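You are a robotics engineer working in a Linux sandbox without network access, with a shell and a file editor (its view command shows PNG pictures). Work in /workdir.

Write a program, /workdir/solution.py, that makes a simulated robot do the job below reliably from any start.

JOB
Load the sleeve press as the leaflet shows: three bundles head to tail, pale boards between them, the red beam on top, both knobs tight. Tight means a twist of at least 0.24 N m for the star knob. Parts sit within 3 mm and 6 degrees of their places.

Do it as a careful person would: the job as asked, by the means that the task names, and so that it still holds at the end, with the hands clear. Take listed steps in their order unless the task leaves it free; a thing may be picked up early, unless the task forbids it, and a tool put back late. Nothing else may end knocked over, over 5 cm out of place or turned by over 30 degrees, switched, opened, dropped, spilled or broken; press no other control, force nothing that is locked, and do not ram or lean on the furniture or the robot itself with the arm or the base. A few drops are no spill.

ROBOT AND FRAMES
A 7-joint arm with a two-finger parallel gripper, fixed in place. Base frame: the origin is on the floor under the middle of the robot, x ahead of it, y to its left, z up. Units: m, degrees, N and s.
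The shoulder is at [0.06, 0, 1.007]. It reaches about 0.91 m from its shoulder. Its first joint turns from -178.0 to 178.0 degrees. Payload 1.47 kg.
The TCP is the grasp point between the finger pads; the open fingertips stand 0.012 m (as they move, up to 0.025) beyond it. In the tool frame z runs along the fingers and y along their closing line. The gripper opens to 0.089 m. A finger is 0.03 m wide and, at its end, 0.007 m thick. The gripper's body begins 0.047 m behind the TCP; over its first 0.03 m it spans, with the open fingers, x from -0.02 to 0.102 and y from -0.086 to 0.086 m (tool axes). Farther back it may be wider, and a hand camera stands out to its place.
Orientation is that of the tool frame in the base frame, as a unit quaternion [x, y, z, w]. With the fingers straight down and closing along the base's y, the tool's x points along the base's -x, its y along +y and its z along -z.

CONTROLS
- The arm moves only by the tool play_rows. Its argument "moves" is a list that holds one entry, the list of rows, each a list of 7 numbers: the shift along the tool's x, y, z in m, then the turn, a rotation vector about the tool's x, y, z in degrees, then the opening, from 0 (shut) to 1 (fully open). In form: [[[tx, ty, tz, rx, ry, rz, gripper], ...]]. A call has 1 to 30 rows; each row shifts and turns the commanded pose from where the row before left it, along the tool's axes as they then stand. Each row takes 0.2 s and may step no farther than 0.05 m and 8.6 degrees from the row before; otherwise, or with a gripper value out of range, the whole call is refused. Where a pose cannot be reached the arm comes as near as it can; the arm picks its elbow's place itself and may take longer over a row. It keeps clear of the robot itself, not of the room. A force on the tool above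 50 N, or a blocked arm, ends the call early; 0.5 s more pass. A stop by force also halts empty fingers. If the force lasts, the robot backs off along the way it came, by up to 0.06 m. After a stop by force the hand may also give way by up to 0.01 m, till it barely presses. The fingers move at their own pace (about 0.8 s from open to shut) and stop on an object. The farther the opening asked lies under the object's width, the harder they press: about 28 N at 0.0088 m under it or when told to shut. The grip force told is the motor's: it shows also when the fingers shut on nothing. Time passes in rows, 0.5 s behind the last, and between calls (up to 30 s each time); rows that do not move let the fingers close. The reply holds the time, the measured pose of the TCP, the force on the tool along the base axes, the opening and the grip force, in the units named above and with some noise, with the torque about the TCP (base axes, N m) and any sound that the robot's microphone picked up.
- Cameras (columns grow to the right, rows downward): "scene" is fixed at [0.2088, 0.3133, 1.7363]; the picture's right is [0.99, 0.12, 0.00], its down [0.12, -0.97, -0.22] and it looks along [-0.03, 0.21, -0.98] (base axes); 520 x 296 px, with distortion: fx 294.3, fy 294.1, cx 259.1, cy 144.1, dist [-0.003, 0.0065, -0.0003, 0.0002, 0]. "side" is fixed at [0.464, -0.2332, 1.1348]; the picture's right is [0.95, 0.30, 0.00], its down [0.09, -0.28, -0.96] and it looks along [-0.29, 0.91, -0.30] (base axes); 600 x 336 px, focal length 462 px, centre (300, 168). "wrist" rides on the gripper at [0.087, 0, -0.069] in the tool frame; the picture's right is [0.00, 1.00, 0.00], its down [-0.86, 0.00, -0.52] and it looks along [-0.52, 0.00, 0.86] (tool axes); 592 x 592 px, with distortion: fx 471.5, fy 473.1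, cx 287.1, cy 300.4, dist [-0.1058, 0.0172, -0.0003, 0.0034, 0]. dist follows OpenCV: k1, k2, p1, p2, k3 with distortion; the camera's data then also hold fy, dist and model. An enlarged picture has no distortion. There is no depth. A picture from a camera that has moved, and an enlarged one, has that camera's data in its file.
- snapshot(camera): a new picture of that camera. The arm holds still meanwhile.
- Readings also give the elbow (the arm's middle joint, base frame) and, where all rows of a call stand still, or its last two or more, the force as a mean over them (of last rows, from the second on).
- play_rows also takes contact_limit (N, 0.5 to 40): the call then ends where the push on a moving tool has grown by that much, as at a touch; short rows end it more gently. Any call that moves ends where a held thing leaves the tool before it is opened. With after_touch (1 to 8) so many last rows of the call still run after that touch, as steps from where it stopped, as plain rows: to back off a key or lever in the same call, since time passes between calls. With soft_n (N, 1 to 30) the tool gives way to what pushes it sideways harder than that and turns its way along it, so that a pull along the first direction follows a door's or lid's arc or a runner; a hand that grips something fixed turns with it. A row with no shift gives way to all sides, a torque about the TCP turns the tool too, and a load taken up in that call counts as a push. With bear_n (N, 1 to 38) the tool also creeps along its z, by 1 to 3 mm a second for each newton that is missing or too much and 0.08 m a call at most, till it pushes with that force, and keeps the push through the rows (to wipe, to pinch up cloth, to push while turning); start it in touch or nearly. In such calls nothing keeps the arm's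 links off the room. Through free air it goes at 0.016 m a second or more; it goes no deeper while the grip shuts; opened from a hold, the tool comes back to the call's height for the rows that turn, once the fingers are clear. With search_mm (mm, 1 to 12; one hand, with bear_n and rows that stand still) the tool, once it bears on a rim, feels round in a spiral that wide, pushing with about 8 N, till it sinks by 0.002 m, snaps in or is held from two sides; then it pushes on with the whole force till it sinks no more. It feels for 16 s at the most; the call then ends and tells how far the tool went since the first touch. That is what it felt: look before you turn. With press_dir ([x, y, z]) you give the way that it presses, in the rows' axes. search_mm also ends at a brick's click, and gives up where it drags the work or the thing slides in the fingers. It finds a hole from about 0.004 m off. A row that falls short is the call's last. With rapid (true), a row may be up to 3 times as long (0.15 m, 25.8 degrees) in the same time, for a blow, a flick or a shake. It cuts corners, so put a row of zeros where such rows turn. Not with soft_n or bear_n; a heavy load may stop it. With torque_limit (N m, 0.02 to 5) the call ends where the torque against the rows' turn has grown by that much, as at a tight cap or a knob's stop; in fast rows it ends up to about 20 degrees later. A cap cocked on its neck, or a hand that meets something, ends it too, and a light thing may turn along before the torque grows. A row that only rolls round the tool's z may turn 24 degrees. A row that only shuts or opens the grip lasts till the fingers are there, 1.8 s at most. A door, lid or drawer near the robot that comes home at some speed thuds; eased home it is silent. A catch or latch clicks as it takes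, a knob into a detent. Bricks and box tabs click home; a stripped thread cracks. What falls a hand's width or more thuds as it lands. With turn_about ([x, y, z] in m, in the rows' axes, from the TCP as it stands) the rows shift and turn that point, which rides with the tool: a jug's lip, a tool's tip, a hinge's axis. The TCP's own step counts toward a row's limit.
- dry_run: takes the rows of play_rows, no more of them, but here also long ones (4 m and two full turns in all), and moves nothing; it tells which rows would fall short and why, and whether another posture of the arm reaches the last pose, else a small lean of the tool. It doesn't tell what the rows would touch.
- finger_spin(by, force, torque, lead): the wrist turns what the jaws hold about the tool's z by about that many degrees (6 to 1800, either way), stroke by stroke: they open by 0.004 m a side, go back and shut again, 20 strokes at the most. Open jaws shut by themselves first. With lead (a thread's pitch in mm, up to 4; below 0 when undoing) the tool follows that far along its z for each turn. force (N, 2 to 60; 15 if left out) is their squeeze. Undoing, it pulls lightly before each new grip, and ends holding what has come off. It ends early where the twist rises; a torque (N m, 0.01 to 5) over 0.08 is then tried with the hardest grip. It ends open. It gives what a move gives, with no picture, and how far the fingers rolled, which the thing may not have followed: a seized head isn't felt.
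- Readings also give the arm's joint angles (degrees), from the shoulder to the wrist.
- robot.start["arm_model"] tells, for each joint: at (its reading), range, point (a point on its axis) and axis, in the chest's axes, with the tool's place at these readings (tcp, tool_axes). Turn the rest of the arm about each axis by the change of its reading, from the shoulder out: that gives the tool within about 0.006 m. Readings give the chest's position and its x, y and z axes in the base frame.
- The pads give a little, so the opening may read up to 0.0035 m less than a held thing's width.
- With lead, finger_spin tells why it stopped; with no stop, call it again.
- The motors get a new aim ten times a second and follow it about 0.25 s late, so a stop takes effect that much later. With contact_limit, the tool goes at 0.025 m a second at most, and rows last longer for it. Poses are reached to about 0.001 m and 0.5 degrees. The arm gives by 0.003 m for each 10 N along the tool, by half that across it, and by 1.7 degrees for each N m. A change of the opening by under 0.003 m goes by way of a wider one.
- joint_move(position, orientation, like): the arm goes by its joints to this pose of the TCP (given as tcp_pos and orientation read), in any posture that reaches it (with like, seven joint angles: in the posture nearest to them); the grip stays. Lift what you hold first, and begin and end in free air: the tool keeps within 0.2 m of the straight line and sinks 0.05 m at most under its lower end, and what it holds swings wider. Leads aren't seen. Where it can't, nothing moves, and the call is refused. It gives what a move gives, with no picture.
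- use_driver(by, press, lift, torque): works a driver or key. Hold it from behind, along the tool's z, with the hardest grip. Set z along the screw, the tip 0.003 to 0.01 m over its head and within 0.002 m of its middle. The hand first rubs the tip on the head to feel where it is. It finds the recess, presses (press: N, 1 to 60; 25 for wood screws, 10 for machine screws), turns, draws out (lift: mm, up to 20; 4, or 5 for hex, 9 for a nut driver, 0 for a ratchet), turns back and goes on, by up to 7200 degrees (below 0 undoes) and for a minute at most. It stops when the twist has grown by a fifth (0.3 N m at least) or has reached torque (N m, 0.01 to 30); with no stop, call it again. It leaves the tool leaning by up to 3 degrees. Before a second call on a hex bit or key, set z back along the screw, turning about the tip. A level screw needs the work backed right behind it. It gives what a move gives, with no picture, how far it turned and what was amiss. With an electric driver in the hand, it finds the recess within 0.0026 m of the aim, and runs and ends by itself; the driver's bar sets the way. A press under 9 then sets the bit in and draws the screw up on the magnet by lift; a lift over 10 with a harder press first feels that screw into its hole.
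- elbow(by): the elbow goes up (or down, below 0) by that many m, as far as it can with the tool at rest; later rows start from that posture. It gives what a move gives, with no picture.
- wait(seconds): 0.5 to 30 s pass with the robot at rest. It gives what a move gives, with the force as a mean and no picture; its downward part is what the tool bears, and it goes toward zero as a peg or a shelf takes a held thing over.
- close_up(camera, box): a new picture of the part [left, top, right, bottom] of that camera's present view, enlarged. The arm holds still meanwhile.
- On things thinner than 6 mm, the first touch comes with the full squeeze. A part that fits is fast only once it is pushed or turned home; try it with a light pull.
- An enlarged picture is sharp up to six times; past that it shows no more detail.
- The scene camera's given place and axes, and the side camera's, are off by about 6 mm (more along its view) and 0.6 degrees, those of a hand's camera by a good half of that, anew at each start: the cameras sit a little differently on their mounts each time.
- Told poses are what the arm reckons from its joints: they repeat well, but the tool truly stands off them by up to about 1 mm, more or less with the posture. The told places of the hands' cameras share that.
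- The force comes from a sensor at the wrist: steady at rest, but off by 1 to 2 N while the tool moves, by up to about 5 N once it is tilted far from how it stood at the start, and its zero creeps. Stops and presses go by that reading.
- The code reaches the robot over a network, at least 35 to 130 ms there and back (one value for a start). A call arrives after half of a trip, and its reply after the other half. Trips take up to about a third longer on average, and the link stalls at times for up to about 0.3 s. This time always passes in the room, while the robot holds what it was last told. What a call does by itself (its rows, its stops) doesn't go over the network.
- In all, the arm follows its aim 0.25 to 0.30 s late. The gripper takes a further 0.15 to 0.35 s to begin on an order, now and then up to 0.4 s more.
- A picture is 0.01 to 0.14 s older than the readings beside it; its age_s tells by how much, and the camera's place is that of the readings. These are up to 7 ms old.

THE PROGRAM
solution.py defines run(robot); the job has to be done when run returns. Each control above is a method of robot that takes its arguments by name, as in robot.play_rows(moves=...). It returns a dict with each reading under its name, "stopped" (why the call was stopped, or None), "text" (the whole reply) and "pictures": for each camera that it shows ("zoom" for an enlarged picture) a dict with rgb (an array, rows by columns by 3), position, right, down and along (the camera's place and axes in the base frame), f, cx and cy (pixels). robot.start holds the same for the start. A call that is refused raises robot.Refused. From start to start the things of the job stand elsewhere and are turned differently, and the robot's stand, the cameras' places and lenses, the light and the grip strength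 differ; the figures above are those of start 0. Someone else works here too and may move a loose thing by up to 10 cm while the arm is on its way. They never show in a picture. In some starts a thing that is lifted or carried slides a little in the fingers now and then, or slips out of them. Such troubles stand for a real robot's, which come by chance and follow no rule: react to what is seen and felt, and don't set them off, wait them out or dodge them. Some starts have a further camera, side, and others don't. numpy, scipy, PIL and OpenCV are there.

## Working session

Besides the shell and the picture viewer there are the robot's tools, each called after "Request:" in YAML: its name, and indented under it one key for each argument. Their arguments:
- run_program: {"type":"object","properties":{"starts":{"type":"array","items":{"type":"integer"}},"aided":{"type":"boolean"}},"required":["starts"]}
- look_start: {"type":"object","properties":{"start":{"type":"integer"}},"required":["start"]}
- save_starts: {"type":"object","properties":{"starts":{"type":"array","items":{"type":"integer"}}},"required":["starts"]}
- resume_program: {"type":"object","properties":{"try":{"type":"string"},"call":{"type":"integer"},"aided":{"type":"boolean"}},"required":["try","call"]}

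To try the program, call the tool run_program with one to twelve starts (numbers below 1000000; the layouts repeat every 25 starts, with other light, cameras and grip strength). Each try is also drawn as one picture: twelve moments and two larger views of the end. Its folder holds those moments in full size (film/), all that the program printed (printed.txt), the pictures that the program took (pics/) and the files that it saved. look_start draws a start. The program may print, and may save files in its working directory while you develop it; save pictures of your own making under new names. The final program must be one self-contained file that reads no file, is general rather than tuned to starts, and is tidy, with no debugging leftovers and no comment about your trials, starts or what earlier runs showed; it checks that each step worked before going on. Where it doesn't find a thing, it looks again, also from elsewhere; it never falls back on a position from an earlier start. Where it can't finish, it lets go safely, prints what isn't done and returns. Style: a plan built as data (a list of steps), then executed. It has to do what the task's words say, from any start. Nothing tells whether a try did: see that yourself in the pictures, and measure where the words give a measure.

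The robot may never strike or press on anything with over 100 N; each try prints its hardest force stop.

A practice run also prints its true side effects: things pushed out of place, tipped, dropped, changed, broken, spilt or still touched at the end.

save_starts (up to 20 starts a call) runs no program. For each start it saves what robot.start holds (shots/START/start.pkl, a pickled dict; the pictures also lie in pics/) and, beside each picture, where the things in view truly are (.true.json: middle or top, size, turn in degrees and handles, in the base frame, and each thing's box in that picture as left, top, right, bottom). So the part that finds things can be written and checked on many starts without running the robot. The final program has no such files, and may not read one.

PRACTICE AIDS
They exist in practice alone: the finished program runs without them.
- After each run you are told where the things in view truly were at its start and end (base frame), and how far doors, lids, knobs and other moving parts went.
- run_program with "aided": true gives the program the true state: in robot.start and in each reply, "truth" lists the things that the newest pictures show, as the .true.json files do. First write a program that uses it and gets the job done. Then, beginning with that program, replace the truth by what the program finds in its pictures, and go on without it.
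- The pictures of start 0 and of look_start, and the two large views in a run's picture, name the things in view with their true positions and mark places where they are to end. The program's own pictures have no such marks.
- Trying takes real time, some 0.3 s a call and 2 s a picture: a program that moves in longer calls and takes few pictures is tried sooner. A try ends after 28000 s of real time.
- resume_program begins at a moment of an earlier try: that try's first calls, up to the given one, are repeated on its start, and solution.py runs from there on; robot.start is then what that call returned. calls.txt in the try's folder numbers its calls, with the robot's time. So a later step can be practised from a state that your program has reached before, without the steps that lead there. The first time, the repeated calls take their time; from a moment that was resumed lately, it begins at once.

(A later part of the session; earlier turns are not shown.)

View /tmp/a.png

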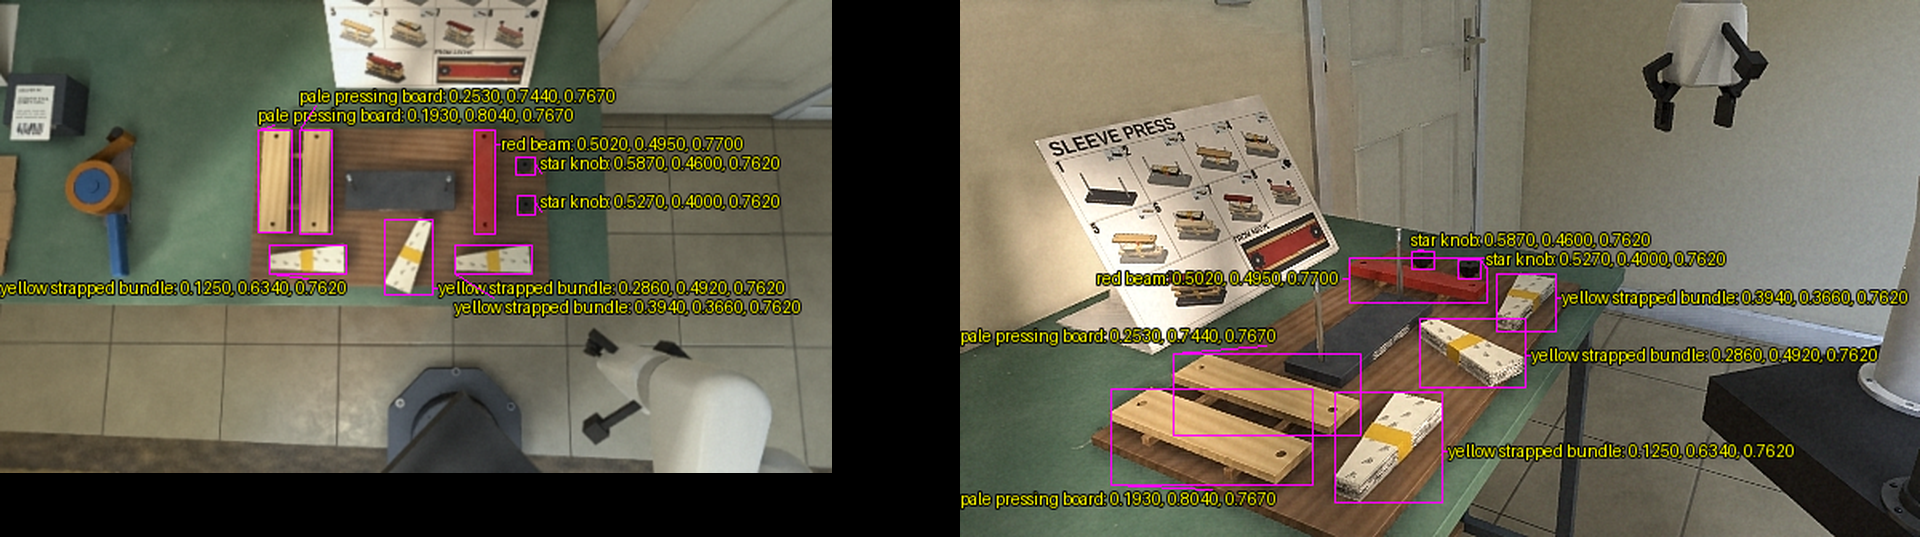

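```bash
cd /workdir; cat > lay.py <<'E'
import json,glob,pickle,numpy as np
for s in range(25):
    th={}
    for f in glob.glob(f'shots/{s}/pics/*.true.json'):
        for t in json.load(open(f))['things']: th[(t['name'],tuple(t['centre']))]=t
    th=list(th.values())
    d=pickle.load(open(f'shots/{s}/start.pkl','rb'))
    bm=[t for t in th if t['name']=='red beam'][0]
    yaw=bm['yaw']-90
    a=np.radians(yaw);R=np.array([[np.cos(a),np.sin(a)],[-np.sin(a),np.cos(a)]])
    c=np.array(bm['centre'][:2])-R.T@[0.175,0.02]
    print(s,'bed',c.round(3),yaw,bm['centre'][2],'sh',np.round(R@(np.array([0.06,0])-c),3),'tcp',d['tcp_pos'],d['joint angles'],d['chest position'][2],list(d['pictures']), d['pictures']['wrist']['rgb'].shape[:2], d['pictures']['scene']['rgb'].shape[:2], d['pictures']['wrist']['f'])
    print('    ',' | '.join(f"{t['name'].split()[-1]} {np.round(R@(np.array(t['centre'][:2])-c)*1000).astype(int)} {(t['yaw']-yaw+180)%360-180:.0f}" for t in sorted(th,key=lambda t:t['name'])))
E
python3 lay.py
```

```text
0 bed [0.293 0.605] -45.0 0.77 sh [ 0.263 -0.592] tcp [0.0714, 0.4681, 1.0219] [87.6, -1.9, 1.0, 110.1, 0.0, 71.9, -91.4] 1.0069 ['scene', 'wrist', 'side'] (592, 592) (296, 520) 471.5
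     bed [0 0] 0 | board [-262   20] 90 | board [-177   20] 90 | board [  0 -30] 0 | beam [175  20] 90 | knob [260 -29] 0 | knob [261  68] 8 | bundle [-190 -148] 3 | bundle [   0 -148] -2 | bundle [ 190 -148] 4
1 bed [0.585 0.32 ] -90.0 0.77 sh [ 0.32  -0.525] tcp [0.3947, 0.1481, 1.0423] [72.6, -29.8, -38.8, 125.5, -18.5, 79.1, -138.7] 1.0072 ['scene', 'wrist', 'side'] (592, 592) (296, 520) 471.5
     bed [0 0] 0 | board [-262   20] 90 | board [-177   20] 90 | board [  0 -30] 0 | beam [175  20] 90 | knob [277 -37] 66 | knob [272  66] -46 | bundle [-190 -148] 3 | bundle [   0 -148] -2 | bundle [ 190 -148] 4
2 bed [0.535 0.32 ] -90.0 0.77 sh [ 0.32  -0.475] tcp [0.3244, 0.3767, 1.0939] [54.2, -3.4, 0.7, 100.0, 0.0, 83.4, -125.1] 1.007 ['scene', 'wrist', 'side'] (592, 592) (296, 520) 471.5
     bed [0 0] 0 | board [-262   20] 90 | board [-177   20] 90 | board [  0 -30] 0 | beam [175  20] 90 | knob [260 -30] 0 | knob [265  44] 33 | bundle [-190 -148] 3 | bundle [ -10 -118] -20 | bundle [ 190 -148] 4
3 bed [0.223 0.534] -45.0 0.77 sh [ 0.262 -0.493] tcp [0.4822, 0.2149, 1.0017] [26.1, -0.4, 0.9, 111.5, 0.0, 68.9, -153.0] 1.0068 ['scene', 'wrist', 'side'] (592, 592) (296, 520) 471.5
     board [-262   20] 90 | board [-177   20] 90 | beam [175  20] 90 | knob [274 -11] -58 | knob [259  55] 0 | bundle [-191 -148] 3 | bundle [   7 -124] -35 | bundle [ 189 -148] 4
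4 bed [0.535 0.27 ] -90.0 0.77 sh [ 0.27  -0.475] tcp [0.3738, 0.2732, 1.0776] [44.3, -12.2, -2.9, 111.7, -0.6, 80.6, -138.5] 1.007 ['scene', 'wrist', 'side'] (592, 592) (296, 520) 471.5
     bed [0 0] 0 | board [-262   20] 90 | board [-177   20] 90 | board [  0 -30] 0 | beam [175  20] 90 | knob [260 -30] 0 | knob [260  55] 0 | bundle [-190 -148] 3 | bundle [   0 -148] -2 | bundle [ 190 -148] 4
5 bed [0.329 0.499] -45.0 0.77 sh [ 0.162 -0.543] tcp [0.4155, 0.0578, 1.0878] [82.7, -43.8, -48.6, 117.3, -31.3, 94.3, -139.2] 1.0071 ['scene', 'wrist', 'side'] (592, 592) (296, 520) 471.5
     board [-262   20] 90 | board [-177   20] 90 | beam [175  20] 90 | knob [260 -31] 0 | knob [260  55] 0 | bundle [-190 -148] 3 | bundle [ -13 -130] -26 | bundle [ 190 -148] 4
6 bed [0.258 0.57 ] -45.0 0.77 sh [ 0.263 -0.543] tcp [-0.1405, 0.5117, 1.0573] [110.9, 14.3, 0.5, 84.2, -0.1, 81.5, -68.5] 1.0071 ['scene', 'wrist', 'side'] (592, 592) (296, 520) 471.5
     board [-262   20] 90 | board [-177   20] 90 | beam [175  20] 90 | knob [244 -10] 40 | knob [263  67] 52 | bundle [-190 -148] 3 | bundle [  66 -154] 93 | bundle [ 191 -148] 4
7 bed [0.364 0.605] -45.0 0.77 sh [ 0.212 -0.643] tcp [0.3675, 0.1344, 1.0168] [65.4, -34.4, -33.2, 134.3, -18.6, 76.3, -138.4] 1.0067 ['scene', 'wrist', 'side'] (592, 592) (296, 520) 471.5
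     board [-262   20] 90 | board [-177   20] 90 | beam [175  20] 90 | knob [260 -29] 0 | knob [260  55] 0 | bundle [-190 -148] 3 | bundle [  24 -135] -113 | bundle [ 190 -148] 4
8 bed [0.364 0.605] -45.0 0.77 sh [ 0.212 -0.643] tcp [0.3954, 0.3591, 1.0411] [46.4, 2.3, 0.6, 102.1, 0.0, 75.6, -133.0] 1.0069 ['scene', 'wrist', 'side'] (592, 592) (296, 520) 471.5
     bed [0 0] 0 | board [-262   20] 90 | board [-177   20] 90 | board [  0 -30] 0 | beam [175  20] 90 | knob [260 -29] 0 | knob [260  55] 0 | bundle [-190 -148] 3 | bundle [   0 -148] -2 | bundle [ 190 -148] 4
9 bed [0.364 0.534] -45.0 0.77 sh [ 0.162 -0.592] tcp [-0.0121, 0.3778, 1.0946] [99.7, -17.9, 0.9, 114.2, 0.3, 83.7, -79.4] 1.0071 ['scene', 'wrist', 'side'] (592, 592) (296, 520) 471.5
     board [-262   20] 90 | board [-177   20] 90 | beam [175  20] 90 | knob [242 -22] -99 | knob [260  55] 0 | bundle [-191 -148] 3 | bundle [  -1 -126] -8 | bundle [ 190 -148] 4
10 bed [0.329 0.499] -45.0 0.77 sh [ 0.162 -0.543] tcp [0.2038, 0.3215, 1.0079] [67.1, -24.2, -1.1, 133.7, -0.4, 70.6, -113.7] 1.007 ['scene', 'wrist', 'side'] (592, 592) (296, 520) 471.5
     bed [0 0] 0 | board [-262   20] 90 | board [-177   20] 90 | board [  0 -30] 0 | beam [175  20] 90 | knob [260 -31] 0 | knob [260  55] 0 | bundle [-190 -148] 3 | bundle [   0 -148] -2 | bundle [ 190 -148] 4
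11 bed [0.223 0.534] -45.0 0.77 sh [ 0.262 -0.493] tcp [0.0617, 0.4711, 1.0002] [89.5, -0.9, 0.3, 112.5, 0.0, 68.4, -90.2] 1.0071 ['scene', 'wrist', 'side'] (592, 592) (296, 520) 471.5
     bed [0 0] 0 | board [-262   20] 90 | board [-177   20] 90 | board [  0 -29] 0 | beam [175  20] 90 | knob [259 -30] 0 | knob [259  55] 0 | bundle [-191 -148] 3 | bundle [   0 -148] -2 | bundle [ 189 -148] 4
12 bed [0.293 0.534] -45.0 0.77 sh [ 0.212 -0.542] tcp [0.4717, 0.25, 0.9997] [22.6, 1.2, 8.8, 110.1, -0.3, 68.7, -148.4] 1.0069 ['scene', 'wrist', 'side'] (592, 592) (296, 520) 471.5
     bed [0 0] 0 | board [-262   20] 90 | board [-177   20] 90 | board [  0 -29] 0 | beam [175  20] 90 | knob [253 -46] 156 | knob [239  50] -66 | bundle [-191 -148] 3 | bundle [  19 -148] 55 | bundle [ 190 -148] 4
13 bed [0.258 0.57 ] -45.0 0.77 sh [ 0.263 -0.543] tcp [-0.1032, 0.447, 1.0367] [109.7, -0.7, 0.3, 106.2, 0.0, 74.4, -70.0] 1.007 ['scene', 'wrist', 'side'] (592, 592) (296, 520) 471.5
     board [-262   20] 90 | board [-177   20] 90 | beam [175  20] 90 | knob [266 -16] -73 | knob [261  55] 0 | bundle [-190 -148] 3 | bundle [   0 -148] -2 | bundle [ 191 -148] 4
14 bed [0.535 0.27 ] -90.0 0.77 sh [ 0.27  -0.475] tcp [0.3849, 0.2571, 1.0548] [42.0, -12.6, -3.2, 115.8, -0.7, 76.8, -141.1] 1.0071 ['scene', 'wrist', 'side'] (592, 592) (296, 520) 471.5
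     bed [0 0] 0 | board [-262   20] 90 | board [-177   20] 90 | board [  0 -30] 0 | beam [175  20] 90 | knob [260 -30] 0 | knob [260  55] 0 | bundle [-190 -148] 3 | bundle [   0 -148] -2 | bundle [ 190 -148] 4
15 bed [0.329 0.57 ] -45.0 0.77 sh [ 0.212 -0.593] tcp [0.0445, 0.4497, 1.0851] [91.7, -5.6, 0.3, 103.7, 0.0, 81.9, -88.1] 1.007 ['scene', 'wrist', 'side'] (592, 592) (296, 520) 471.5
     bed [ 0 -1] 0 | board [-262   20] 90 | board [-177   20] 90 | board [  0 -30] 0 | beam [175  20] 90 | knob [241 -49] -33 | knob [261  43] -9 | bundle [-190 -148] 3 | bundle [   0 -148] -2 | bundle [ 191 -148] 4
16 bed [0.329 0.57 ] -45.0 0.77 sh [ 0.212 -0.593] tcp [0.3277, 0.3495, 1.0696] [51.8, -7.6, 0.7, 108.4, 0.1, 79.2, -127.5] 1.0069 ['scene', 'wrist', 'side'] (592, 592) (296, 520) 471.5
     bed [ 0 -1] 0 | board [-262   20] 90 | board [-177   20] 90 | board [  0 -30] 0 | beam [175  20] 90 | knob [260 -31] 0 | knob [248  43] 23 | bundle [-209 -166] -7 | bundle [   0 -148] -2 | bundle [ 191 -148] 4
17 bed [0.293 0.605] -45.0 0.77 sh [ 0.263 -0.592] tcp [0.408, 0.3248, 1.0482] [42.8, -0.7, 0.2, 104.4, 0.0, 76.3, -137.0] 1.0069 ['scene', 'wrist', 'side'] (592, 592) (296, 520) 471.5
     bed [0 0] 0 | board [-262   20] 90 | board [-177   20] 90 | board [  0 -30] 0 | beam [175  20] 90 | knob [260 -29] 0 | knob [252  42] 102 | bundle [-190 -148] 3 | bundle [   0 -148] -2 | bundle [ 204 -149] -11
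18 bed [0.223 0.534] -45.0 0.77 sh [ 0.262 -0.493] tcp [0.3675, 0.3355, 1.0808] [45.8, -4.6, 1.6, 103.4, 0.1, 81.2, -132.6] 1.007 ['scene', 'wrist', 'side'] (592, 592) (296, 520) 471.5
     bed [0 0] 0 | board [-262   20] 90 | board [-177   20] 90 | board [  0 -29] 0 | beam [175  20] 90 | knob [256 -45] -153 | knob [259  55] 0 | bundle [-191 -148] 3 | bundle [  50 -132] 89 | bundle [ 189 -148] 4
19 bed [0.293 0.534] -45.0 0.77 sh [ 0.212 -0.542] tcp [0.2918, 0.3451, 1.0843] [55.1, -12.2, 0.9, 110.6, 0.2, 81.6, -124.1] 1.0071 ['scene', 'wrist', 'side'] (592, 592) (296, 520) 471.5
     bed [0 0] 0 | board [-262   20] 90 | board [-177   20] 90 | board [  0 -29] 0 | beam [175  20] 90 | knob [260 -29] 0 | knob [265  36] -103 | bundle [-191 -148] 3 | bundle [   0 -148] -2 | bundle [ 190 -148] 4
20 bed [0.535 0.22 ] -90.0 0.77 sh [ 0.22  -0.475] tcp [0.463, -0.005, 1.0129] [81.7, -43.9, -62.5, 121.6, -38.3, 84.0, -147.6] 1.007 ['scene', 'wrist', 'side'] (592, 592) (296, 520) 471.5
     bed [0 0] 0 | board [-262   20] 90 | board [-177   20] 90 | board [  0 -30] 0 | leaflet [ 89 282] -3 | beam [175  20] 90 | knob [260 -30] 0 | knob [260  55] 0 | bundle [-190 -148] 3 | bundle [   3 -138] -64 | bundle [ 190 -148] 4
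21 bed [0.399 0.57 ] -45.0 0.77 sh [ 0.163 -0.643] tcp [0.1048, 0.4513, 1.0484] [81.8, -5.0, 2.5, 109.1, 0.2, 75.9, -95.8] 1.0069 ['scene', 'wrist', 'side'] (592, 592) (296, 520) 471.5
     bed [1 0] 0 | board [-262   20] 90 | board [-176   21] 90 | board [  0 -30] 0 | beam [175  20] 90 | knob [261 -30] 0 | knob [261  55] 0 | bundle [-189 -148] 3 | bundle [   0 -148] -2 | bundle [ 191 -148] 4
22 bed [0.329 0.57 ] -45.0 0.77 sh [ 0.212 -0.593] tcp [0.2269, 0.2962, 1.0242] [61.2, -27.1, -0.5, 133.2, -0.2, 73.9, -119.4] 1.007 ['scene', 'wrist', 'side'] (592, 592) (296, 520) 471.5
     bed [ 0 -1] 0 | board [-262   20] 90 | board [-177   20] 90 | board [  0 -30] 0 | beam [175  20] 90 | knob [260 -31] 0 | knob [261  55] 0 | bundle [-190 -148] 3 | bundle [   0 -148] -2 | bundle [ 191 -148] 4
23 bed [0.258 0.57 ] -45.0 0.77 sh [ 0.263 -0.543] tcp [0.2035, 0.3606, 1.005] [69.3, -17.0, -0.9, 128.1, -0.3, 68.9, -111.4] 1.0071 ['scene', 'wrist', 'side'] (592, 592) (296, 520) 471.5
     bed [ 0 -1] 0 | board [-262   20] 90 | board [-177   20] 90 | board [  0 -30] 0 | beam [175  20] 90 | knob [261 -30] 0 | knob [261  55] 0 | bundle [-190 -148] 3 | bundle [   0 -148] -2 | bundle [ 191 -148] 4
24 bed [0.293 0.605] -45.0 0.77 sh [ 0.263 -0.592] tcp [0.3662, 0.219, 1.0906] [48.8, -20.1, -10.8, 116.4, -3.6, 83.3, -140.8] 1.007 ['scene', 'wrist', 'side'] (592, 592) (296, 520) 471.5
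     board [-262   20] 90 | board [-177   20] 90 | beam [175  20] 90 | knob [260 -29] 0 | knob [260  55] 0 | bundle [-190 -148] 3 | bundle [ -15 -149] 60 | bundle [ 190 -148] 4
```

```bash
cd /workdir; grep -o '"name": "[^"]*leaflet[^}]*' shots/20/pics/*.true.json; cat > lib0.py <<'E'
import numpy as np, pickle
from scipy.spatial.transform import Rotation as Rot
def down(yaw):
    """tool straight down, tool x along heading yaw (deg)"""
    a=np.radians(yaw); x=np.array([np.cos(a),np.sin(a),0]); z=np.array([0,0,-1.])
    return np.column_stack([x,np.cross(z,x),z])
class Arm:
    def __init__(s,robot):
        s.r=robot; s.last=robot.start; s.g=1.0; s.n=0
    @property
    def p(s): return np.array(s.last['tcp_pos'],float)
    @property
    def R(s): return Rot.from_quat(s.last['orientation']).as_matrix()
    def rows(s,p,R,g=None,step=0.04,turn=8,n=None,p0=None,R0=None):
        p0=s.p if p0 is None else p0; R0=s.R if R0 is None else R0
        g=s.g if g is None else g
        rv=Rot.from_matrix(R0.T@R).as_rotvec()
        n=n or max(1,int(np.ceil(np.linalg.norm(p-p0)/step)),int(np.ceil(np.degrees(np.linalg.norm(rv))/turn)))
        out=[];Rk=R0
        for k in range(n):
            out.append([*map(float,Rk.T@(p-p0)/n),*map(float,np.degrees(rv)/n),float(g)])
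            Rk=Rk@Rot.from_rotvec(rv/n).as_matrix()
        return out
    def play(s,rows,**k):
        for i in range(0,len(rows),30):
            s.last=s.r.play_rows(moves=[rows[i:i+30]],**k)
            if s.last['stopped']: print('STOP',s.last['stopped']);break
        s.g=rows[-1][6]
        return s.last
    def go(s,p,R=None,g=None,step=0.04,turn=8,**k):
        R=s.R if R is None else R
        p=np.array(p,float)
        s.play(s.rows(p,R,g,step,turn),**k)
        print('go err',((s.p-p)*1000).round(1),np.degrees(Rot.from_matrix(s.R@R.T).as_rotvec()).round(2),'F',s.last['contact_force'],'J',s.last['joint angles'],'t',s.last['clock'])
        return s.last
    def save(s,rep,name):
        pickle.dump(dict(rep),open(f'{name}.pkl','wb'))
def kit_from_truth(truth):
    bm=[t for t in truth if t['name']=='red beam'][0]
    yaw=bm['yaw']-90
    a=np.radians(yaw);R=np.array([[np.cos(a),-np.sin(a),0],[np.sin(a),np.cos(a),0],[0,0,1]])
    c=np.array(bm['centre'])-R@[0.175,0.02,0]; c[2]=0
    return yaw,(lambda x,y,z:c+R@[x,y,z])
E
cat lib0.py > solution.py; cat >> solution.py <<'E'
def run(robot):
    A=Arm(robot)
    print(robot.start.keys())
    tr=robot.start['truth']; print(tr)
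    if isinstance(tr,dict): tr=tr.get('things') or sum([v if isinstance(v,list) else v['things'] for v in tr.values()],[])
    yaw,K=kit_from_truth(tr)
    r=A.go(K(0.09,0.05,1.05),down(yaw-90)); print(r['text'], r.keys(), r['pictures'].keys())
    R=down(yaw-90)@Rot.from_euler('y',-15,degrees=True).as_matrix()
    r=A.go(K(0.09,0.08,1.02),R)
    r=robot.snapshot(camera='wrist'); A.save(r,'leaf'); print(r['text'])
    for b in [(0,0,592,592),(0,0,300,300),(292,0,592,300),(0,150,300,450),(292,150,592,450),(150,100,450,400)]:
        r=robot.close_up(camera='wrist',box=list(b)); print(r['text'], {k:v for k,v in r['pictures']['zoom'].items() if k!='rgb'}, r['pictures']['zoom']['rgb'].shape)
    r=A.go(K(0.0,0.0,1.0),down(yaw-90))
    r=robot.snapshot(camera='wrist'); A.save(r,'top0')
    r=robot.snapshot(camera='side')
E
```

```text
shots/20/pics/000_scene.true.json:"name": "press leaflet", "centre": [0.817, 0.131, 0.873], "size": [0.42, 0.193, 0.265], "yaw": -93.0, "tilt": 0, "foot_top_z": [0.74, 1.005], "box": [152, -10, 289, 95]
shots/20/pics/000_side.true.json:"name": "press leaflet", "centre": [0.817, 0.131, 0.873], "size": [0.42, 0.193, 0.265], "yaw": -93.0, "tilt": 0, "foot_top_z": [0.74, 1.005], "box": [95, 94, 280, 228]
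shots/20/pics/000_wrist.true.json:"name": "press leaflet", "centre": [0.817, 0.131, 0.873], "size": [0.42, 0.193, 0.265], "yaw": -93.0, "tilt": 0, "foot_top_z": [0.74, 1.005], "box": [197, 403, 606, 617]
```

Request:
run_program:
  starts: [0]
  aided: true

```text
start 0: the program ran to its end; ended at 6 s after 12 calls; force stops 0; side effects: none; picture: runs/004_start0/film.png
truly, at the start (base frame, m): yellow strapped bundle middle [0.054, 0.634, 0.762], turned -42.0 degrees; pale pressing board middle [0.122, 0.804, 0.767], turned 45.0 degrees; yellow strapped bundle middle [0.189, 0.5, 0.762], turned -47.0 degrees; pale pressing board middle [0.182, 0.744, 0.767], turned 45.0 degrees; yellow strapped bundle middle [0.323, 0.366, 0.762], turned -41.0 degrees; red beam middle [0.431, 0.495, 0.77], turned 45.0 degrees; star knob middle [0.456, 0.4, 0.762], turned -45.0 degrees; star knob middle [0.526, 0.468, 0.762], turned -37.0 degrees; press kit board middle [0.272, 0.583, 0.751], turned -45.0 degrees; iron press bed middle [0.293, 0.605, 0.816], turned -45.0 degrees
truly, at the end (base frame, m): yellow strapped bundle middle [0.054, 0.634, 0.762], turned -42.0 degrees; pale pressing board middle [0.122, 0.804, 0.767], turned 45.0 degrees; yellow strapped bundle middle [0.189, 0.5, 0.762], turned -47.0 degrees; pale pressing board middle [0.182, 0.744, 0.767], turned 45.0 degrees; yellow strapped bundle middle [0.323, 0.366, 0.762], turned -41.0 degrees; red beam middle [0.431, 0.495, 0.77], turned 45.0 degrees; star knob middle [0.456, 0.4, 0.762], turned -45.0 degrees; star knob middle [0.526, 0.468, 0.762], turned -37.0 degrees; iron press bed middle [0.293, 0.605, 0.816], turned -45.0 degrees; press kit board middle [0.272, 0.583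, 0.751], turned -45.0 degrees; press leaflet middle [0.47, 0.824, 0.873], turned -44.0 degrees
rt by 0.01 m and 1.0 degrees)
joints allow a turn about the tool's z of: [340.0, -10.0]
chest position: [0.0002, 0.0, 1.0069]
chest axes: [[1.0, -0.0001, -0.0001], [0.0001, 1.0, 0.0], [0.0001, 0.0, 1.0]] dict_keys(['stopped', 'text', 'clock', 'tcp_pos', 'orientation', 'contact_force', 'wrist_torque', 'grip_width', 'finger_force', 'joint angles', 'elbow', 'out of reach, approached as far as the arm can', "joints allow a turn about the tool's z of", 'chest position', 'chest axes', 'truth', 'pictures']) dict_keys([])
go err [ 0.4 -0.4 -0.5] [-0.06  0.17 -0.03] F [0.1, 0.4, -0.3] J [64.6, 34.5, -6.4, 65.1, -0.1, 66.2, -165.1] t 3.9
taken
0.92 times; it has an f, cx and cy of its own {'position': array([0.3421, 0.5255, 1.0645]), 'right': array([-0.7054,  0.7088,  0.0021]), 'down': array([0.4927, 0.4882, 0.7202]), 'along': array([ 0.5095,  0.5091, -0.6937]), 'f': 431.8, 'cx': 289.6, 'cy': 300.4, 'age_s': 0.021} (592, 592, 3)
1.80 times; it has an f, cx and cy of its own {'position': array([0.342 , 0.5255, 1.0642]), 'right': array([-0.7054,  0.7088,  0.0021]), 'down': array([0.4928, 0.4884, 0.7201]), 'along': array([ 0.5094,  0.5089, -0.6939]), 'f': 847.6, 'cx': 568.7, 'cy': 591.2, 'age_s': 0.041} (592, 592, 3)
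1.82 times; it has an f, cx and cy of its own {'position': array([0.342 , 0.5255, 1.0642]), 'right': array([-0.7054,  0.7088,  0.0021]), 'down': array([0.4928, 0.4883, 0.7201]), 'along': array([ 0.5094,  0.509 , -0.6938]), 'f': 857.0, 'cx': -8.0, 'cy': 592.1, 'age_s': 0.028} (592, 592, 3)
1.86 times; it has an f, cx and cy of its own {'position': array([0.342 , 0.5255, 1.0642]), 'right': array([-0.7054,  0.7088,  0.0022]), 'down': array([0.4928, 0.4883, 0.7202]), 'along': array([ 0.5094,  0.5091, -0.6938]), 'f': 878.1, 'cx': 567.9, 'cy': 296.4, 'age_s': 0.048} (592, 592, 3)
1.88 times; it has an f, cx and cy of its own {'position': array([0.342 , 0.5255, 1.0642]), 'right': array([-0.7054,  0.7088,  0.0022]), 'down': array([0.4928, 0.4882, 0.7202]), 'along': array([ 0.5094,  0.5091, -0.6938]), 'f': 885.2, 'cx': -9.1, 'cy': 296.4, 'age_s': 0.035} (592, 592, 3)
1.92 times; it has an f, cx and cy of its own {'position': array([0.342 , 0.5255, 1.0642]), 'right': array([-0.7054,  0.7088,  0.0022]), 'down': array([0.4928, 0.4882, 0.7202]), 'along': array([ 0.5094,  0.5091, -0.6938]), 'f': 903.4, 'cx': 271.5, 'cy': 396.5, 'age_s': 0.022} (592, 592, 3)
go err [-0.   0.1  0.4] [-0.02 -0.26 -0.23] F [0.3, 0.1, 0.7] J [69.9, 38.4, -1.6, 57.3, 0.8, 84.2, -156.2] t 6.2
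```

```bash
cd /workdir; ls -R runs/004_start0; head -c 5000 runs/004_start0/printed.txt; cat runs/004_start0/calls.txt | cut -c1-200
```

```text
runs/004_start0:
calls.txt
film
film.png
leaf.pkl
pics
printed.txt
solution.py
top0.pkl

runs/004_start0/film:
00_0s.png
01_0s.png
02_0s.png
03_6s.png
04_6s.png
05_6s.png
06_6s.png
07_6s.png
08_6s.png
09_6s.png
10_6s.png
11_6s.png

runs/004_start0/pics:
000_scene.json
000_scene.png
000_side.json
000_side.png
000_wrist.json
000_wrist.png
003_wrist.json
003_wrist.png
004_zoom.json
004_zoom.png
005_zoom.json
005_zoom.png
006_zoom.json
006_zoom.png
007_zoom.json
007_zoom.png
008_zoom.json
008_zoom.png
009_zoom.json
009_zoom.png
012_wrist.json
012_wrist.png
013_side.json
013_side.png
dict_keys(['stopped', 'text', 'clock', 'tcp_pos', 'orientation', 'contact_force', 'wrist_torque', 'grip_width', 'finger_force', 'joint angles', 'elbow', 'chest position', 'chest axes', 'truth', 'pictures', 'arm_model'])
[{'name': 'yellow strapped bundle', 'centre': [0.054, 0.634, 0.762], 'size': [0.15, 0.057, 0.02], 'yaw': -42.0, 'tilt': 0, 'foot_top_z': [0.752, 0.772]}, {'name': 'pale pressing board', 'centre': [0.122, 0.804, 0.767], 'size': [0.22, 0.056, 0.01], 'yaw': 45.0, 'tilt': 0, 'foot_top_z': [0.762, 0.772]}, {'name': 'yellow strapped bundle', 'centre': [0.189, 0.5, 0.762], 'size': [0.15, 0.057, 0.02], 'yaw': -47.0, 'tilt': 0, 'foot_top_z': [0.752, 0.772]}, {'name': 'pale pressing board', 'centre': [0.182, 0.744, 0.767], 'size': [0.22, 0.056, 0.01], 'yaw': 45.0, 'tilt': 0, 'foot_top_z': [0.762, 0.772]}, {'name': 'yellow strapped bundle', 'centre': [0.323, 0.366, 0.762], 'size': [0.15, 0.057, 0.02], 'yaw': -41.0, 'tilt': 0, 'foot_top_z': [0.752, 0.772]}, {'name': 'red beam', 'centre': [0.431, 0.495, 0.77], 'size': [0.22, 0.04, 0.016], 'yaw': 45.0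, 'tilt': 0, 'foot_top_z': [0.762, 0.778]}, {'name': 'star knob', 'centre': [0.456, 0.4, 0.762], 'size': [0.036, 0.036, 0.021], 'yaw': -45.0, 'tilt': 0, 'foot_top_z': [0.752, 0.773]}, {'name': 'star knob', 'centre': [0.526, 0.468, 0.762], 'size': [0.036, 0.036, 0.021], 'yaw': -37.0, 'tilt': 0, 'foot_top_z': [0.752, 0.773]}, {'name': 'press kit board', 'centre': [0.272, 0.583, 0.751], 'size': [0.62, 0.34, 0.022], 'yaw': -45.0, 'tilt': 0, 'foot_top_z': [0.74, 0.762]}, {'name': 'iron press bed', 'centre': [0.293, 0.605, 0.816], 'size': [0.23, 0.084, 0.127], 'yaw': -45.0, 'tilt': 0, 'foot_top_z': [0.752, 0.879]}]
go err [-9.6 -3.6 -1.3] [ 0.04 -0.11 -1.21] F [0.2, -0.1, -0.1] J [61.8, 51.8, -4.6, 26.1, 3.7, 102.2, -164.1] t 2.6
clock: 2.6
tcp_pos: [0.3825, 0.5727, 1.0487]
orientation: [-0.373, 0.928, 0.0, 0.001]
contact_force: [0.2, -0.1, -0.1]
wrist_torque: [0.02, 0.03, 0.0]
grip_width: 0.0887
finger_force: 0.1
joint angles: [61.8, 51.8, -4.6, 26.1, 3.7, 102.2, -164.1]
elbow: [0.188, 0.2289, 1.1471]
out of reach, approached as far as the arm can: row 9 (row 9: the arm is stretched; short by 0.01 m and 1.0 degrees)
joints allow a turn about the tool's z of: [340.0, -10.0]
chest position: [0.0002, 0.0, 1.0069]
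chest axes: [[1.0, -0.0001, -0.0001], [0.0001, 1.0, 0.0], [0.0001, 0.0, 1.0]] dict_keys(['stopped', 'text', 'clock', 'tcp_pos', 'orientation', 'contact_force', 'wrist_torque', 'grip_width', 'finger_force', 'joint angles', 'elbow', 'out of reach, approached as far as the arm can', "joints allow a turn about the tool's z of", 'chest position', 'chest axes', 'truth', 'pictures']) dict_keys([])
go err [ 0.4 -0.4 -0.5] [-0.06  0.17 -0.03] F [0.1, 0.4, -0.3] J [64.6, 34.5, -6.4, 65.1, -0.1, 66.2, -165.1] t 3.9
taken
0.92 times; it has an f, cx and cy of its own {'position': array([0.3421, 0.5255, 1.0645]), 'right': array([-0.7054,  0.7088,  0.0021]), 'down': array([0.4927, 0.4882, 0.7202]), 'along': array([ 0.5095,  0.5091, -0.6937]), 'f': 431.8, 'cx': 289.6, 'cy': 300.4, 'age_s': 0.021} (592, 592, 3)
1.80 times; it has an f, cx and cy of its own {'position': array([0.342 , 0.5255, 1.0642]), 'right': array([-0.7054,  0.7088,  0.0021]), 'down': array([0.4928, 0.4884, 0.7201]), 'along': array([ 0.5094,  0.5089, -0.6939]), 'f': 847.6, 'cx': 568.7, 'cy': 591.2, 'age_s': 0.041} (592, 592, 3)
1.82 times; it has an f, cx and cy of its own {'position': array([0.342 , 0.5255, 1.0642]), 'right': array([-0.7054,  0.7088,  0.0021]), 'down': array([0.4928, 0.4883, 0.7201]), 'along': array([ 0.5094,  0.509 , -0.6938]), 'f': 857.0, 'cx': -8.0, 'cy': 592.1, 'age_s': 0.028} (592, 592, 3)
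1.86 times; it has an f, cx and cy of its own {'position': array([0.342 , 0.5255, 1.0642]), 'right': array([-0.7054,  0.7088,  0.0022]), 'down': array([0.4928, 0.4883, 0.7202]), 'along': array([ 0.5094,  0.5091, -0.6938]), 'f': 878.1, 'cx': 567.9, 'cy': 296.4, 'age_s': 0.048} (592, 592, 3)
1.88 times; it has an f, cx and cy of its own {'position': array([0.342 , 0.5255, 1.0642]), 'right': array([-0.7054,  0.7088,  0.0022]), 'down': array([0.4928, 0.4882, 0.7202]), 'along': array([ 0.5094,  0.5091, -0.6938]), 'f': 885.2, 'cx': -9.1, 'cy': 296.4, 'age_s': 0.035} (592, 592, 3)
1.92 times; it has an f, cx and cy of its own {'position': array([0.342 , 0.5255, 1.0642]), 'right': array([-0.7054,  0.7088,  0.0022]), 'down': array([0.4928, 0.4882, 0.7202]), 'along': array([ 0.5094,  0.5091, -0.6938]), 'f': 903.4, 'cx': 271.5, 'cy': 396.5, 'age_s': 0.022} (592, 592, 3)
go err [-0.   0.1  0.4] [-0.02 -0.26 -0.23] F [0.3, 0.1, 0.7] J [69.9, 38.4, -1.6, 57.3, 0.8, 84.2, -156.2] t 6.2
1 2.6 s play_rows
2 3.9 s play_rows
3 4.0 s snapshot
4 4.1 s close_up
5 4.2 s close_up
6 4.3 s close_up
7 4.5 s close_up
8 4.6 s close_up
9 4.7 s close_up
10 6.2 s play_rows
11 6.3 s snapshot
12 6.4 s snapshot
```

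View /workdir/runs/004_start0/film.png

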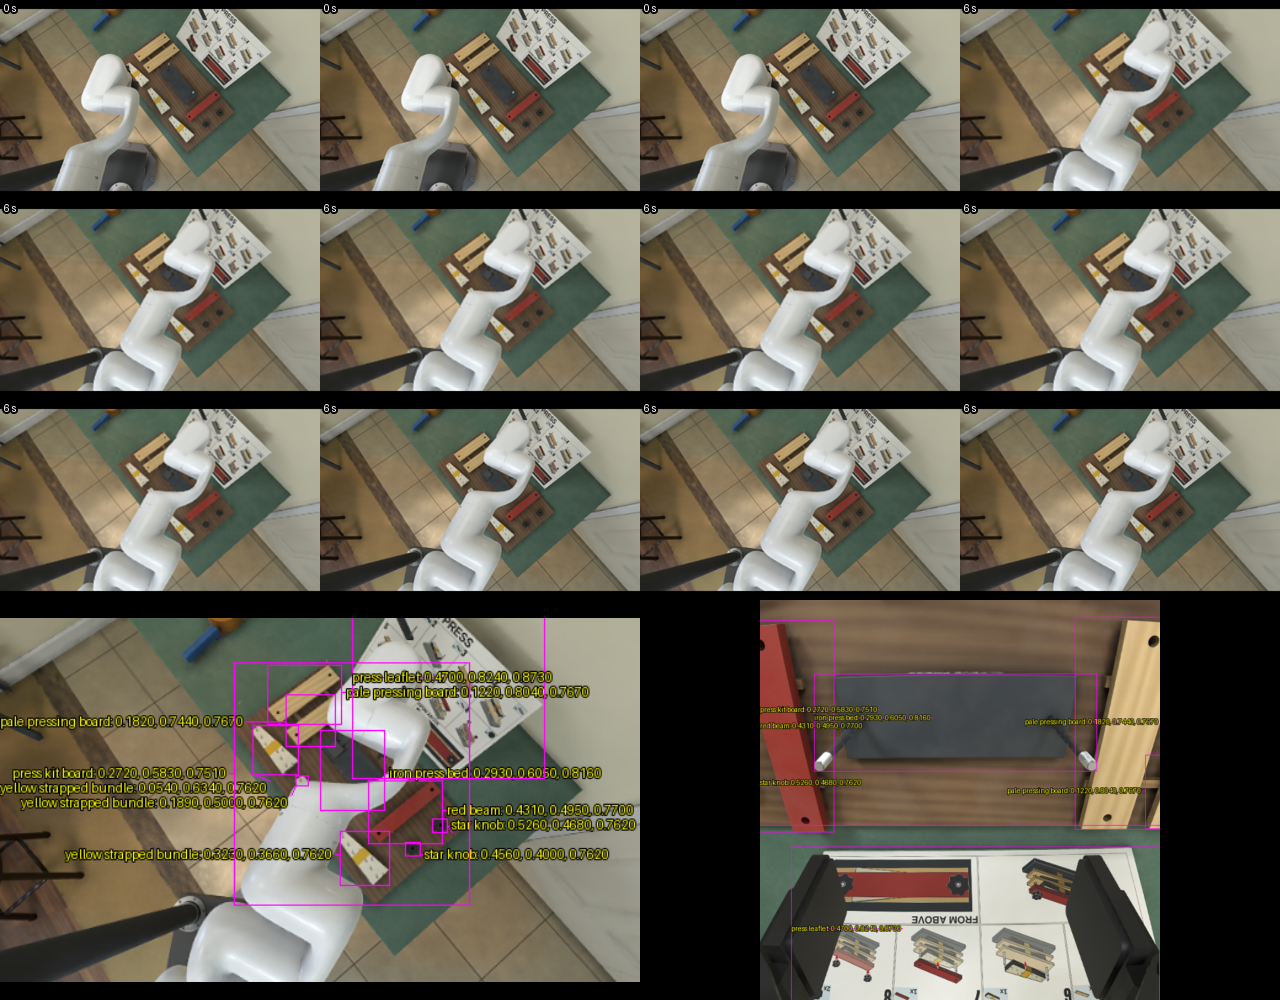

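```bash
cd /workdir; python3 -c "
from PIL import Image
P='runs/004_start0/pics/'
ims=[Image.open(P+f).rotate(180) for f in ['003_wrist.png','005_zoom.png','006_zoom.png','009_zoom.png','007_zoom.png','008_zoom.png']]
M=Image.new('RGB',(592*3,592*2))
for k,i in enumerate(ims): M.paste(i,(k%3*592,k//3*592))
M.save('/tmp/a.png')"
```

```text
(no output)
```

View /tmp/a.png

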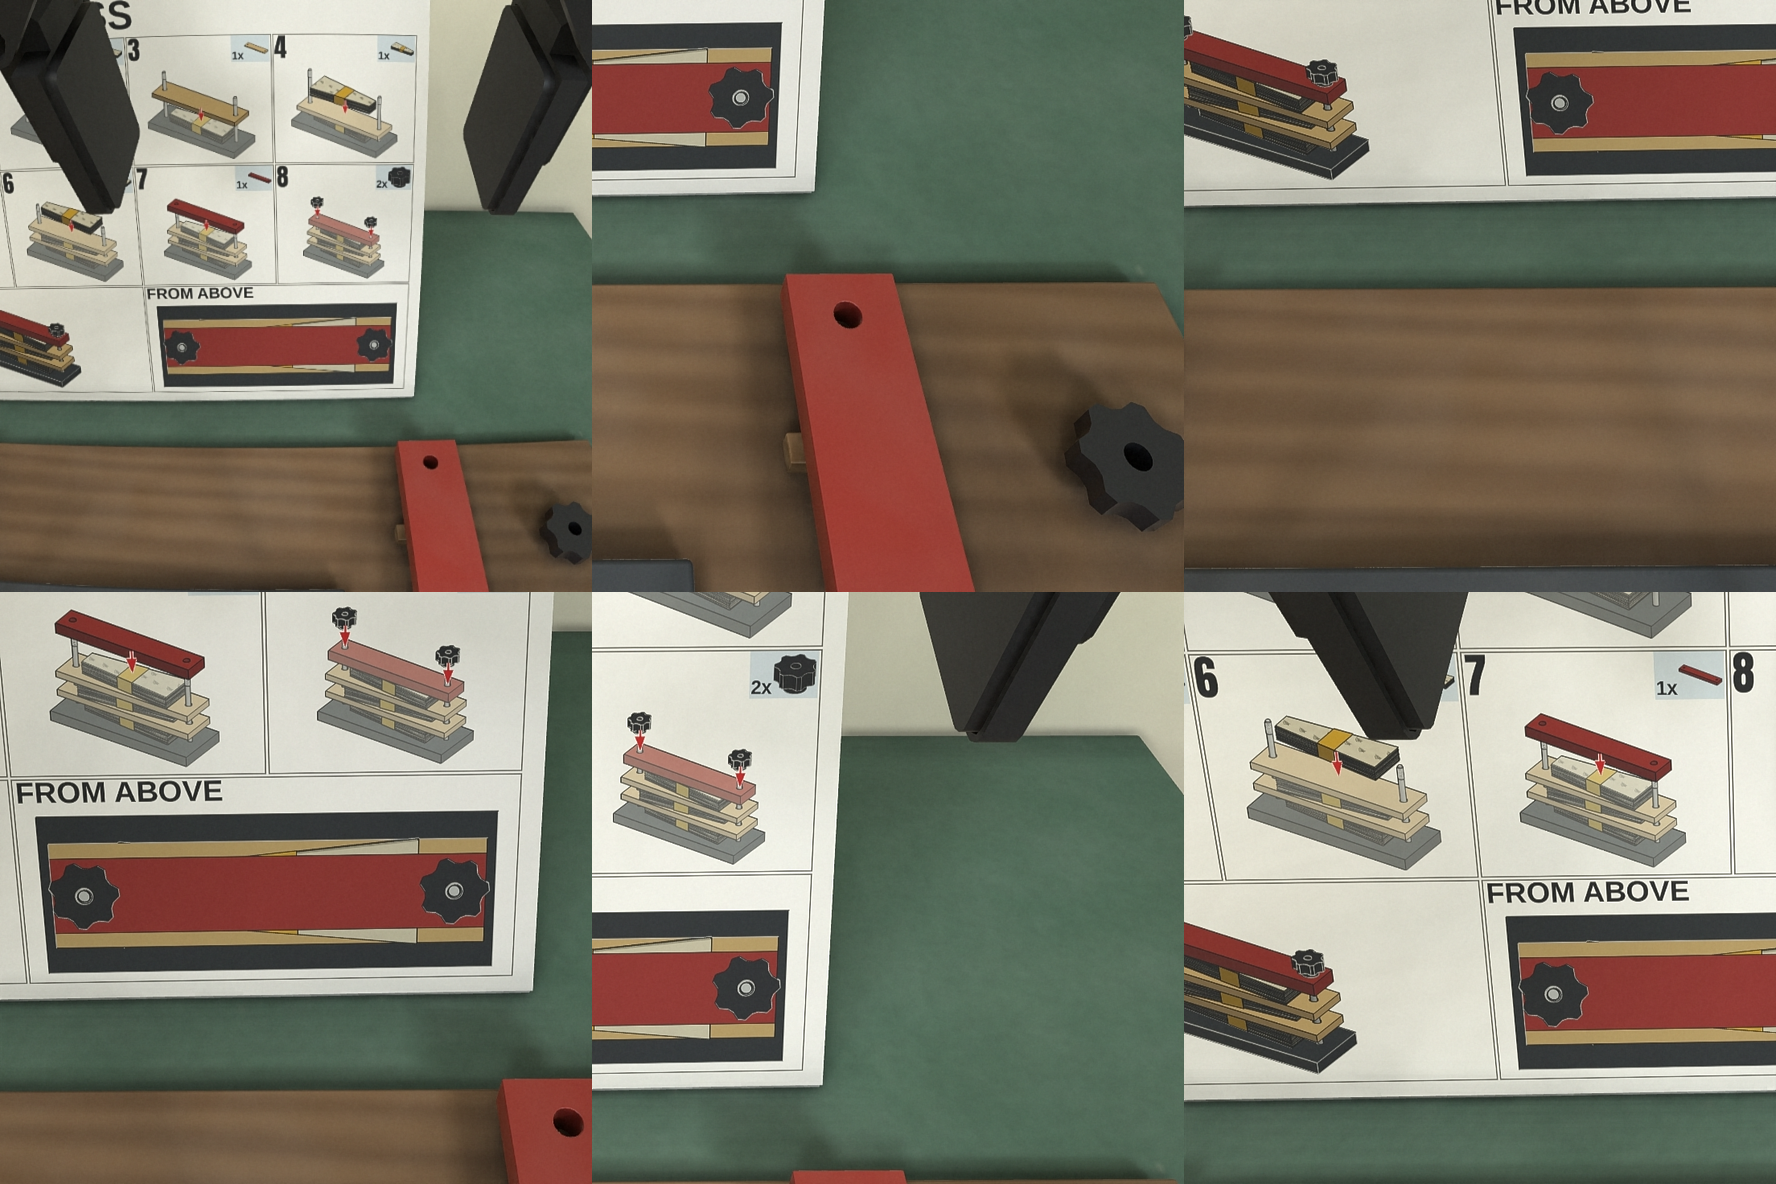

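```bash
cd /workdir; cat >> lib0.py <<'E'
import cv2
def project(c,P):
    d=np.atleast_2d(P)-c['position']; z=d@c['along']; x=d@c['right']/z; y=d@c['down']/z
    if 'dist' in c:
        k1,k2,p1,p2,k3=c['dist']; r=x*x+y*y; f=1+r*(k1+r*(k2+r*k3))
        x,y=x*f+2*p1*x*y+p2*(r+2*x*x), y*f+p1*(r+2*y*y)+2*p2*x*y
    return np.c_[c['cx']+c['f']*x,c['cy']+c.get('fy',c['f'])*y]
def zoom(robot,cam,c,P,h):
    u,v=project(c,P)[0]
    H,W=c['rgb'].shape[:2]; hv=h*H/W
    u=np.clip(u,h,W-h); v=np.clip(v,hv,H-hv)
    return robot.close_up(camera=cam,box=[int(u-h),int(v-hv),int(u+h),int(v+hv)])
E
cat lib0.py > solution.py; cat >> solution.py <<'E'
def run(robot):
    A=Arm(robot)
    yaw,K=kit_from_truth(robot.start['truth'])
    c=robot.start['pictures']['side']
    for P in [K(.26,-.03,.765),K(.095,0,.84),K(.19,-.148,.765)]:
        zoom(robot,'side',c,P,50)
    R=down(yaw-90)@Rot.from_euler('y',-30,degrees=True).as_matrix()
    r=A.go(K(0.02,0.0,1.02),R)
    c=robot.snapshot(camera='wrist')['pictures']['wrist']
    for z in (0.925,0.86):
      for x in (-0.06,0.04,0.14):
        zoom(robot,'wrist',c,K(x,0.282+(z-0.873)*0.7,z),55)
    r=A.go(K(0.095,0.0,0.92),down(yaw-90))
    r=robot.snapshot(camera='wrist'); c=r['pictures']['wrist']
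    zoom(robot,'wrist',c,K(.095,0,.865),70)
    R=down(yaw-90)@Rot.from_euler('y',-30,degrees=True).as_matrix()
    r=A.go(K(0.095,-0.06,0.91),R)
    r=robot.snapshot(camera='wrist'); c=r['pictures']['wrist']
    zoom(robot,'wrist',c,K(.095,0,.86),100)
    r=A.go(K(0.26,-0.06,0.91),R)
    r=A.go(K(0.26,0.0,0.83),R)
    r=robot.snapshot(camera='wrist'); c=r['pictures']['wrist']
    zoom(robot,'wrist',c,K(.26,0.068,.76),70)
    r=A.go(K(0.26,0.0,0.93),down(yaw-90))
E
```

```text
(no output)
```

Request:
run_program:
  starts: [0]
  aided: true

```text
start 0: the program ran to its end; ended at 15 s after 22 calls; force stops 0; side effects: none; picture: runs/005_start0/film.png
truly, at the start (base frame, m): yellow strapped bundle middle [0.054, 0.634, 0.762], turned -42.0 degrees; pale pressing board middle [0.122, 0.804, 0.767], turned 45.0 degrees; yellow strapped bundle middle [0.189, 0.5, 0.762], turned -47.0 degrees; pale pressing board middle [0.182, 0.744, 0.767], turned 45.0 degrees; yellow strapped bundle middle [0.323, 0.366, 0.762], turned -41.0 degrees; red beam middle [0.431, 0.495, 0.77], turned 45.0 degrees; star knob middle [0.456, 0.4, 0.762], turned -45.0 degrees; star knob middle [0.526, 0.468, 0.762], turned -37.0 degrees; press kit board middle [0.272, 0.583, 0.751], turned -45.0 degrees; iron press bed middle [0.293, 0.605, 0.816], turned -45.0 degrees
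truly, at the end (base frame, m): yellow strapped bundle middle [0.054, 0.634, 0.762], turned -42.0 degrees; pale pressing board middle [0.122, 0.804, 0.767], turned 45.0 degrees; yellow strapped bundle middle [0.189, 0.5, 0.762], turned -47.0 degrees; pale pressing board middle [0.182, 0.744, 0.767], turned 45.0 degrees; yellow strapped bundle middle [0.323, 0.366, 0.762], turned -41.0 degrees; red beam middle [0.431, 0.495, 0.77], turned 45.0 degrees; star knob middle [0.456, 0.4, 0.762], turned -45.0 degrees; star knob middle [0.526, 0.468, 0.762], turned -37.0 degrees; iron press bed middle [0.293, 0.605, 0.816], turned -45.0 degrees; press kit board middle [0.272, 0.583, 0.751], turned -45.0 degrees; press leaflet middle [0.47, 0.824, 0.873], turned -44.0 degrees
go err [-0.1  0.   0.1] [-0.2  -0.2   0.09] F [-0.1, 0.1, 0.0] J [73.1, 13.2, -3.2, 102.1, -18.9, 38.7, -142.9] t 2.4
go err [-0.7 -0.2 -0.3] [0.17 0.19 0.03] F [0.3, -0.2, 0.2] J [63.0, 30.5, -3.0, 83.2, 2.0, 66.2, -165.4] t 4.8
go err [-0.2  0.1 -0.2] [ 0.16 -0.05 -0.03] F [0.1, 0.0, 0.3] J [73.2, 7.0, -10.8, 129.8, -28.0, 16.2, -136.9] t 6.5
go err [-1.   2.  -0.3] [ 0.    0.03 -0.09] F [-0.1, 0.1, 0.3] J [-37.9, 22.4, 81.9, 132.9, -57.8, 21.8, -137.0] t 10.6
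go err [ 1.3 -1.7  0.3] [ 0.    0.03 -0.09] F [-0.1, 0.1, 0.1] J [-7.9, 36.2, 51.9, 118.8, -77.1, 20.9, -124.2] t 12.6
go err [-0.5  0.3  0.5] [ 0.04 -0.11  0.13] F [0.0, -0.3, 0.2] J [0.0, 42.2, 63.7, 87.2, -38.8, 74.8, -156.9] t 14.6
```

```bash
cd /workdir; ls runs/005_start0/pics/*.png; python3 -c "
from PIL import Image
import glob
fs=sorted(glob.glob('runs/005_start0/pics/*.png'))[3:]
def m(fs,out,rot):
    ims=[Image.open(f).rotate(rot) for f in fs]
    M=Image.new('RGB',(600*3,ims[0].height*((len(fs)+2)//3)))
    for k,i in enumerate(ims): M.paste(i,(k%3*600,k//3*ims[0].height))
    M.save(out)
m(fs[:3],'/tmp/a.png',0);m(fs[4:10],'/tmp/b.png',180);m(fs[10:],'/tmp/c.png',180)"
```

```text
runs/005_start0/pics/000_scene.png
runs/005_start0/pics/000_side.png
runs/005_start0/pics/000_wrist.png
runs/005_start0/pics/001_zoom.png
runs/005_start0/pics/002_zoom.png
runs/005_start0/pics/003_zoom.png
runs/005_start0/pics/005_wrist.png
runs/005_start0/pics/006_zoom.png
runs/005_start0/pics/007_zoom.png
runs/005_start0/pics/008_zoom.png
runs/005_start0/pics/009_zoom.png
runs/005_start0/pics/010_zoom.png
runs/005_start0/pics/011_zoom.png
runs/005_start0/pics/013_wrist.png
runs/005_start0/pics/014_zoom.png
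runs/005_start0/pics/017_wrist.png
runs/005_start0/pics/018_zoom.png
runs/005_start0/pics/022_wrist.png
runs/005_start0/pics/023_zoom.png
```

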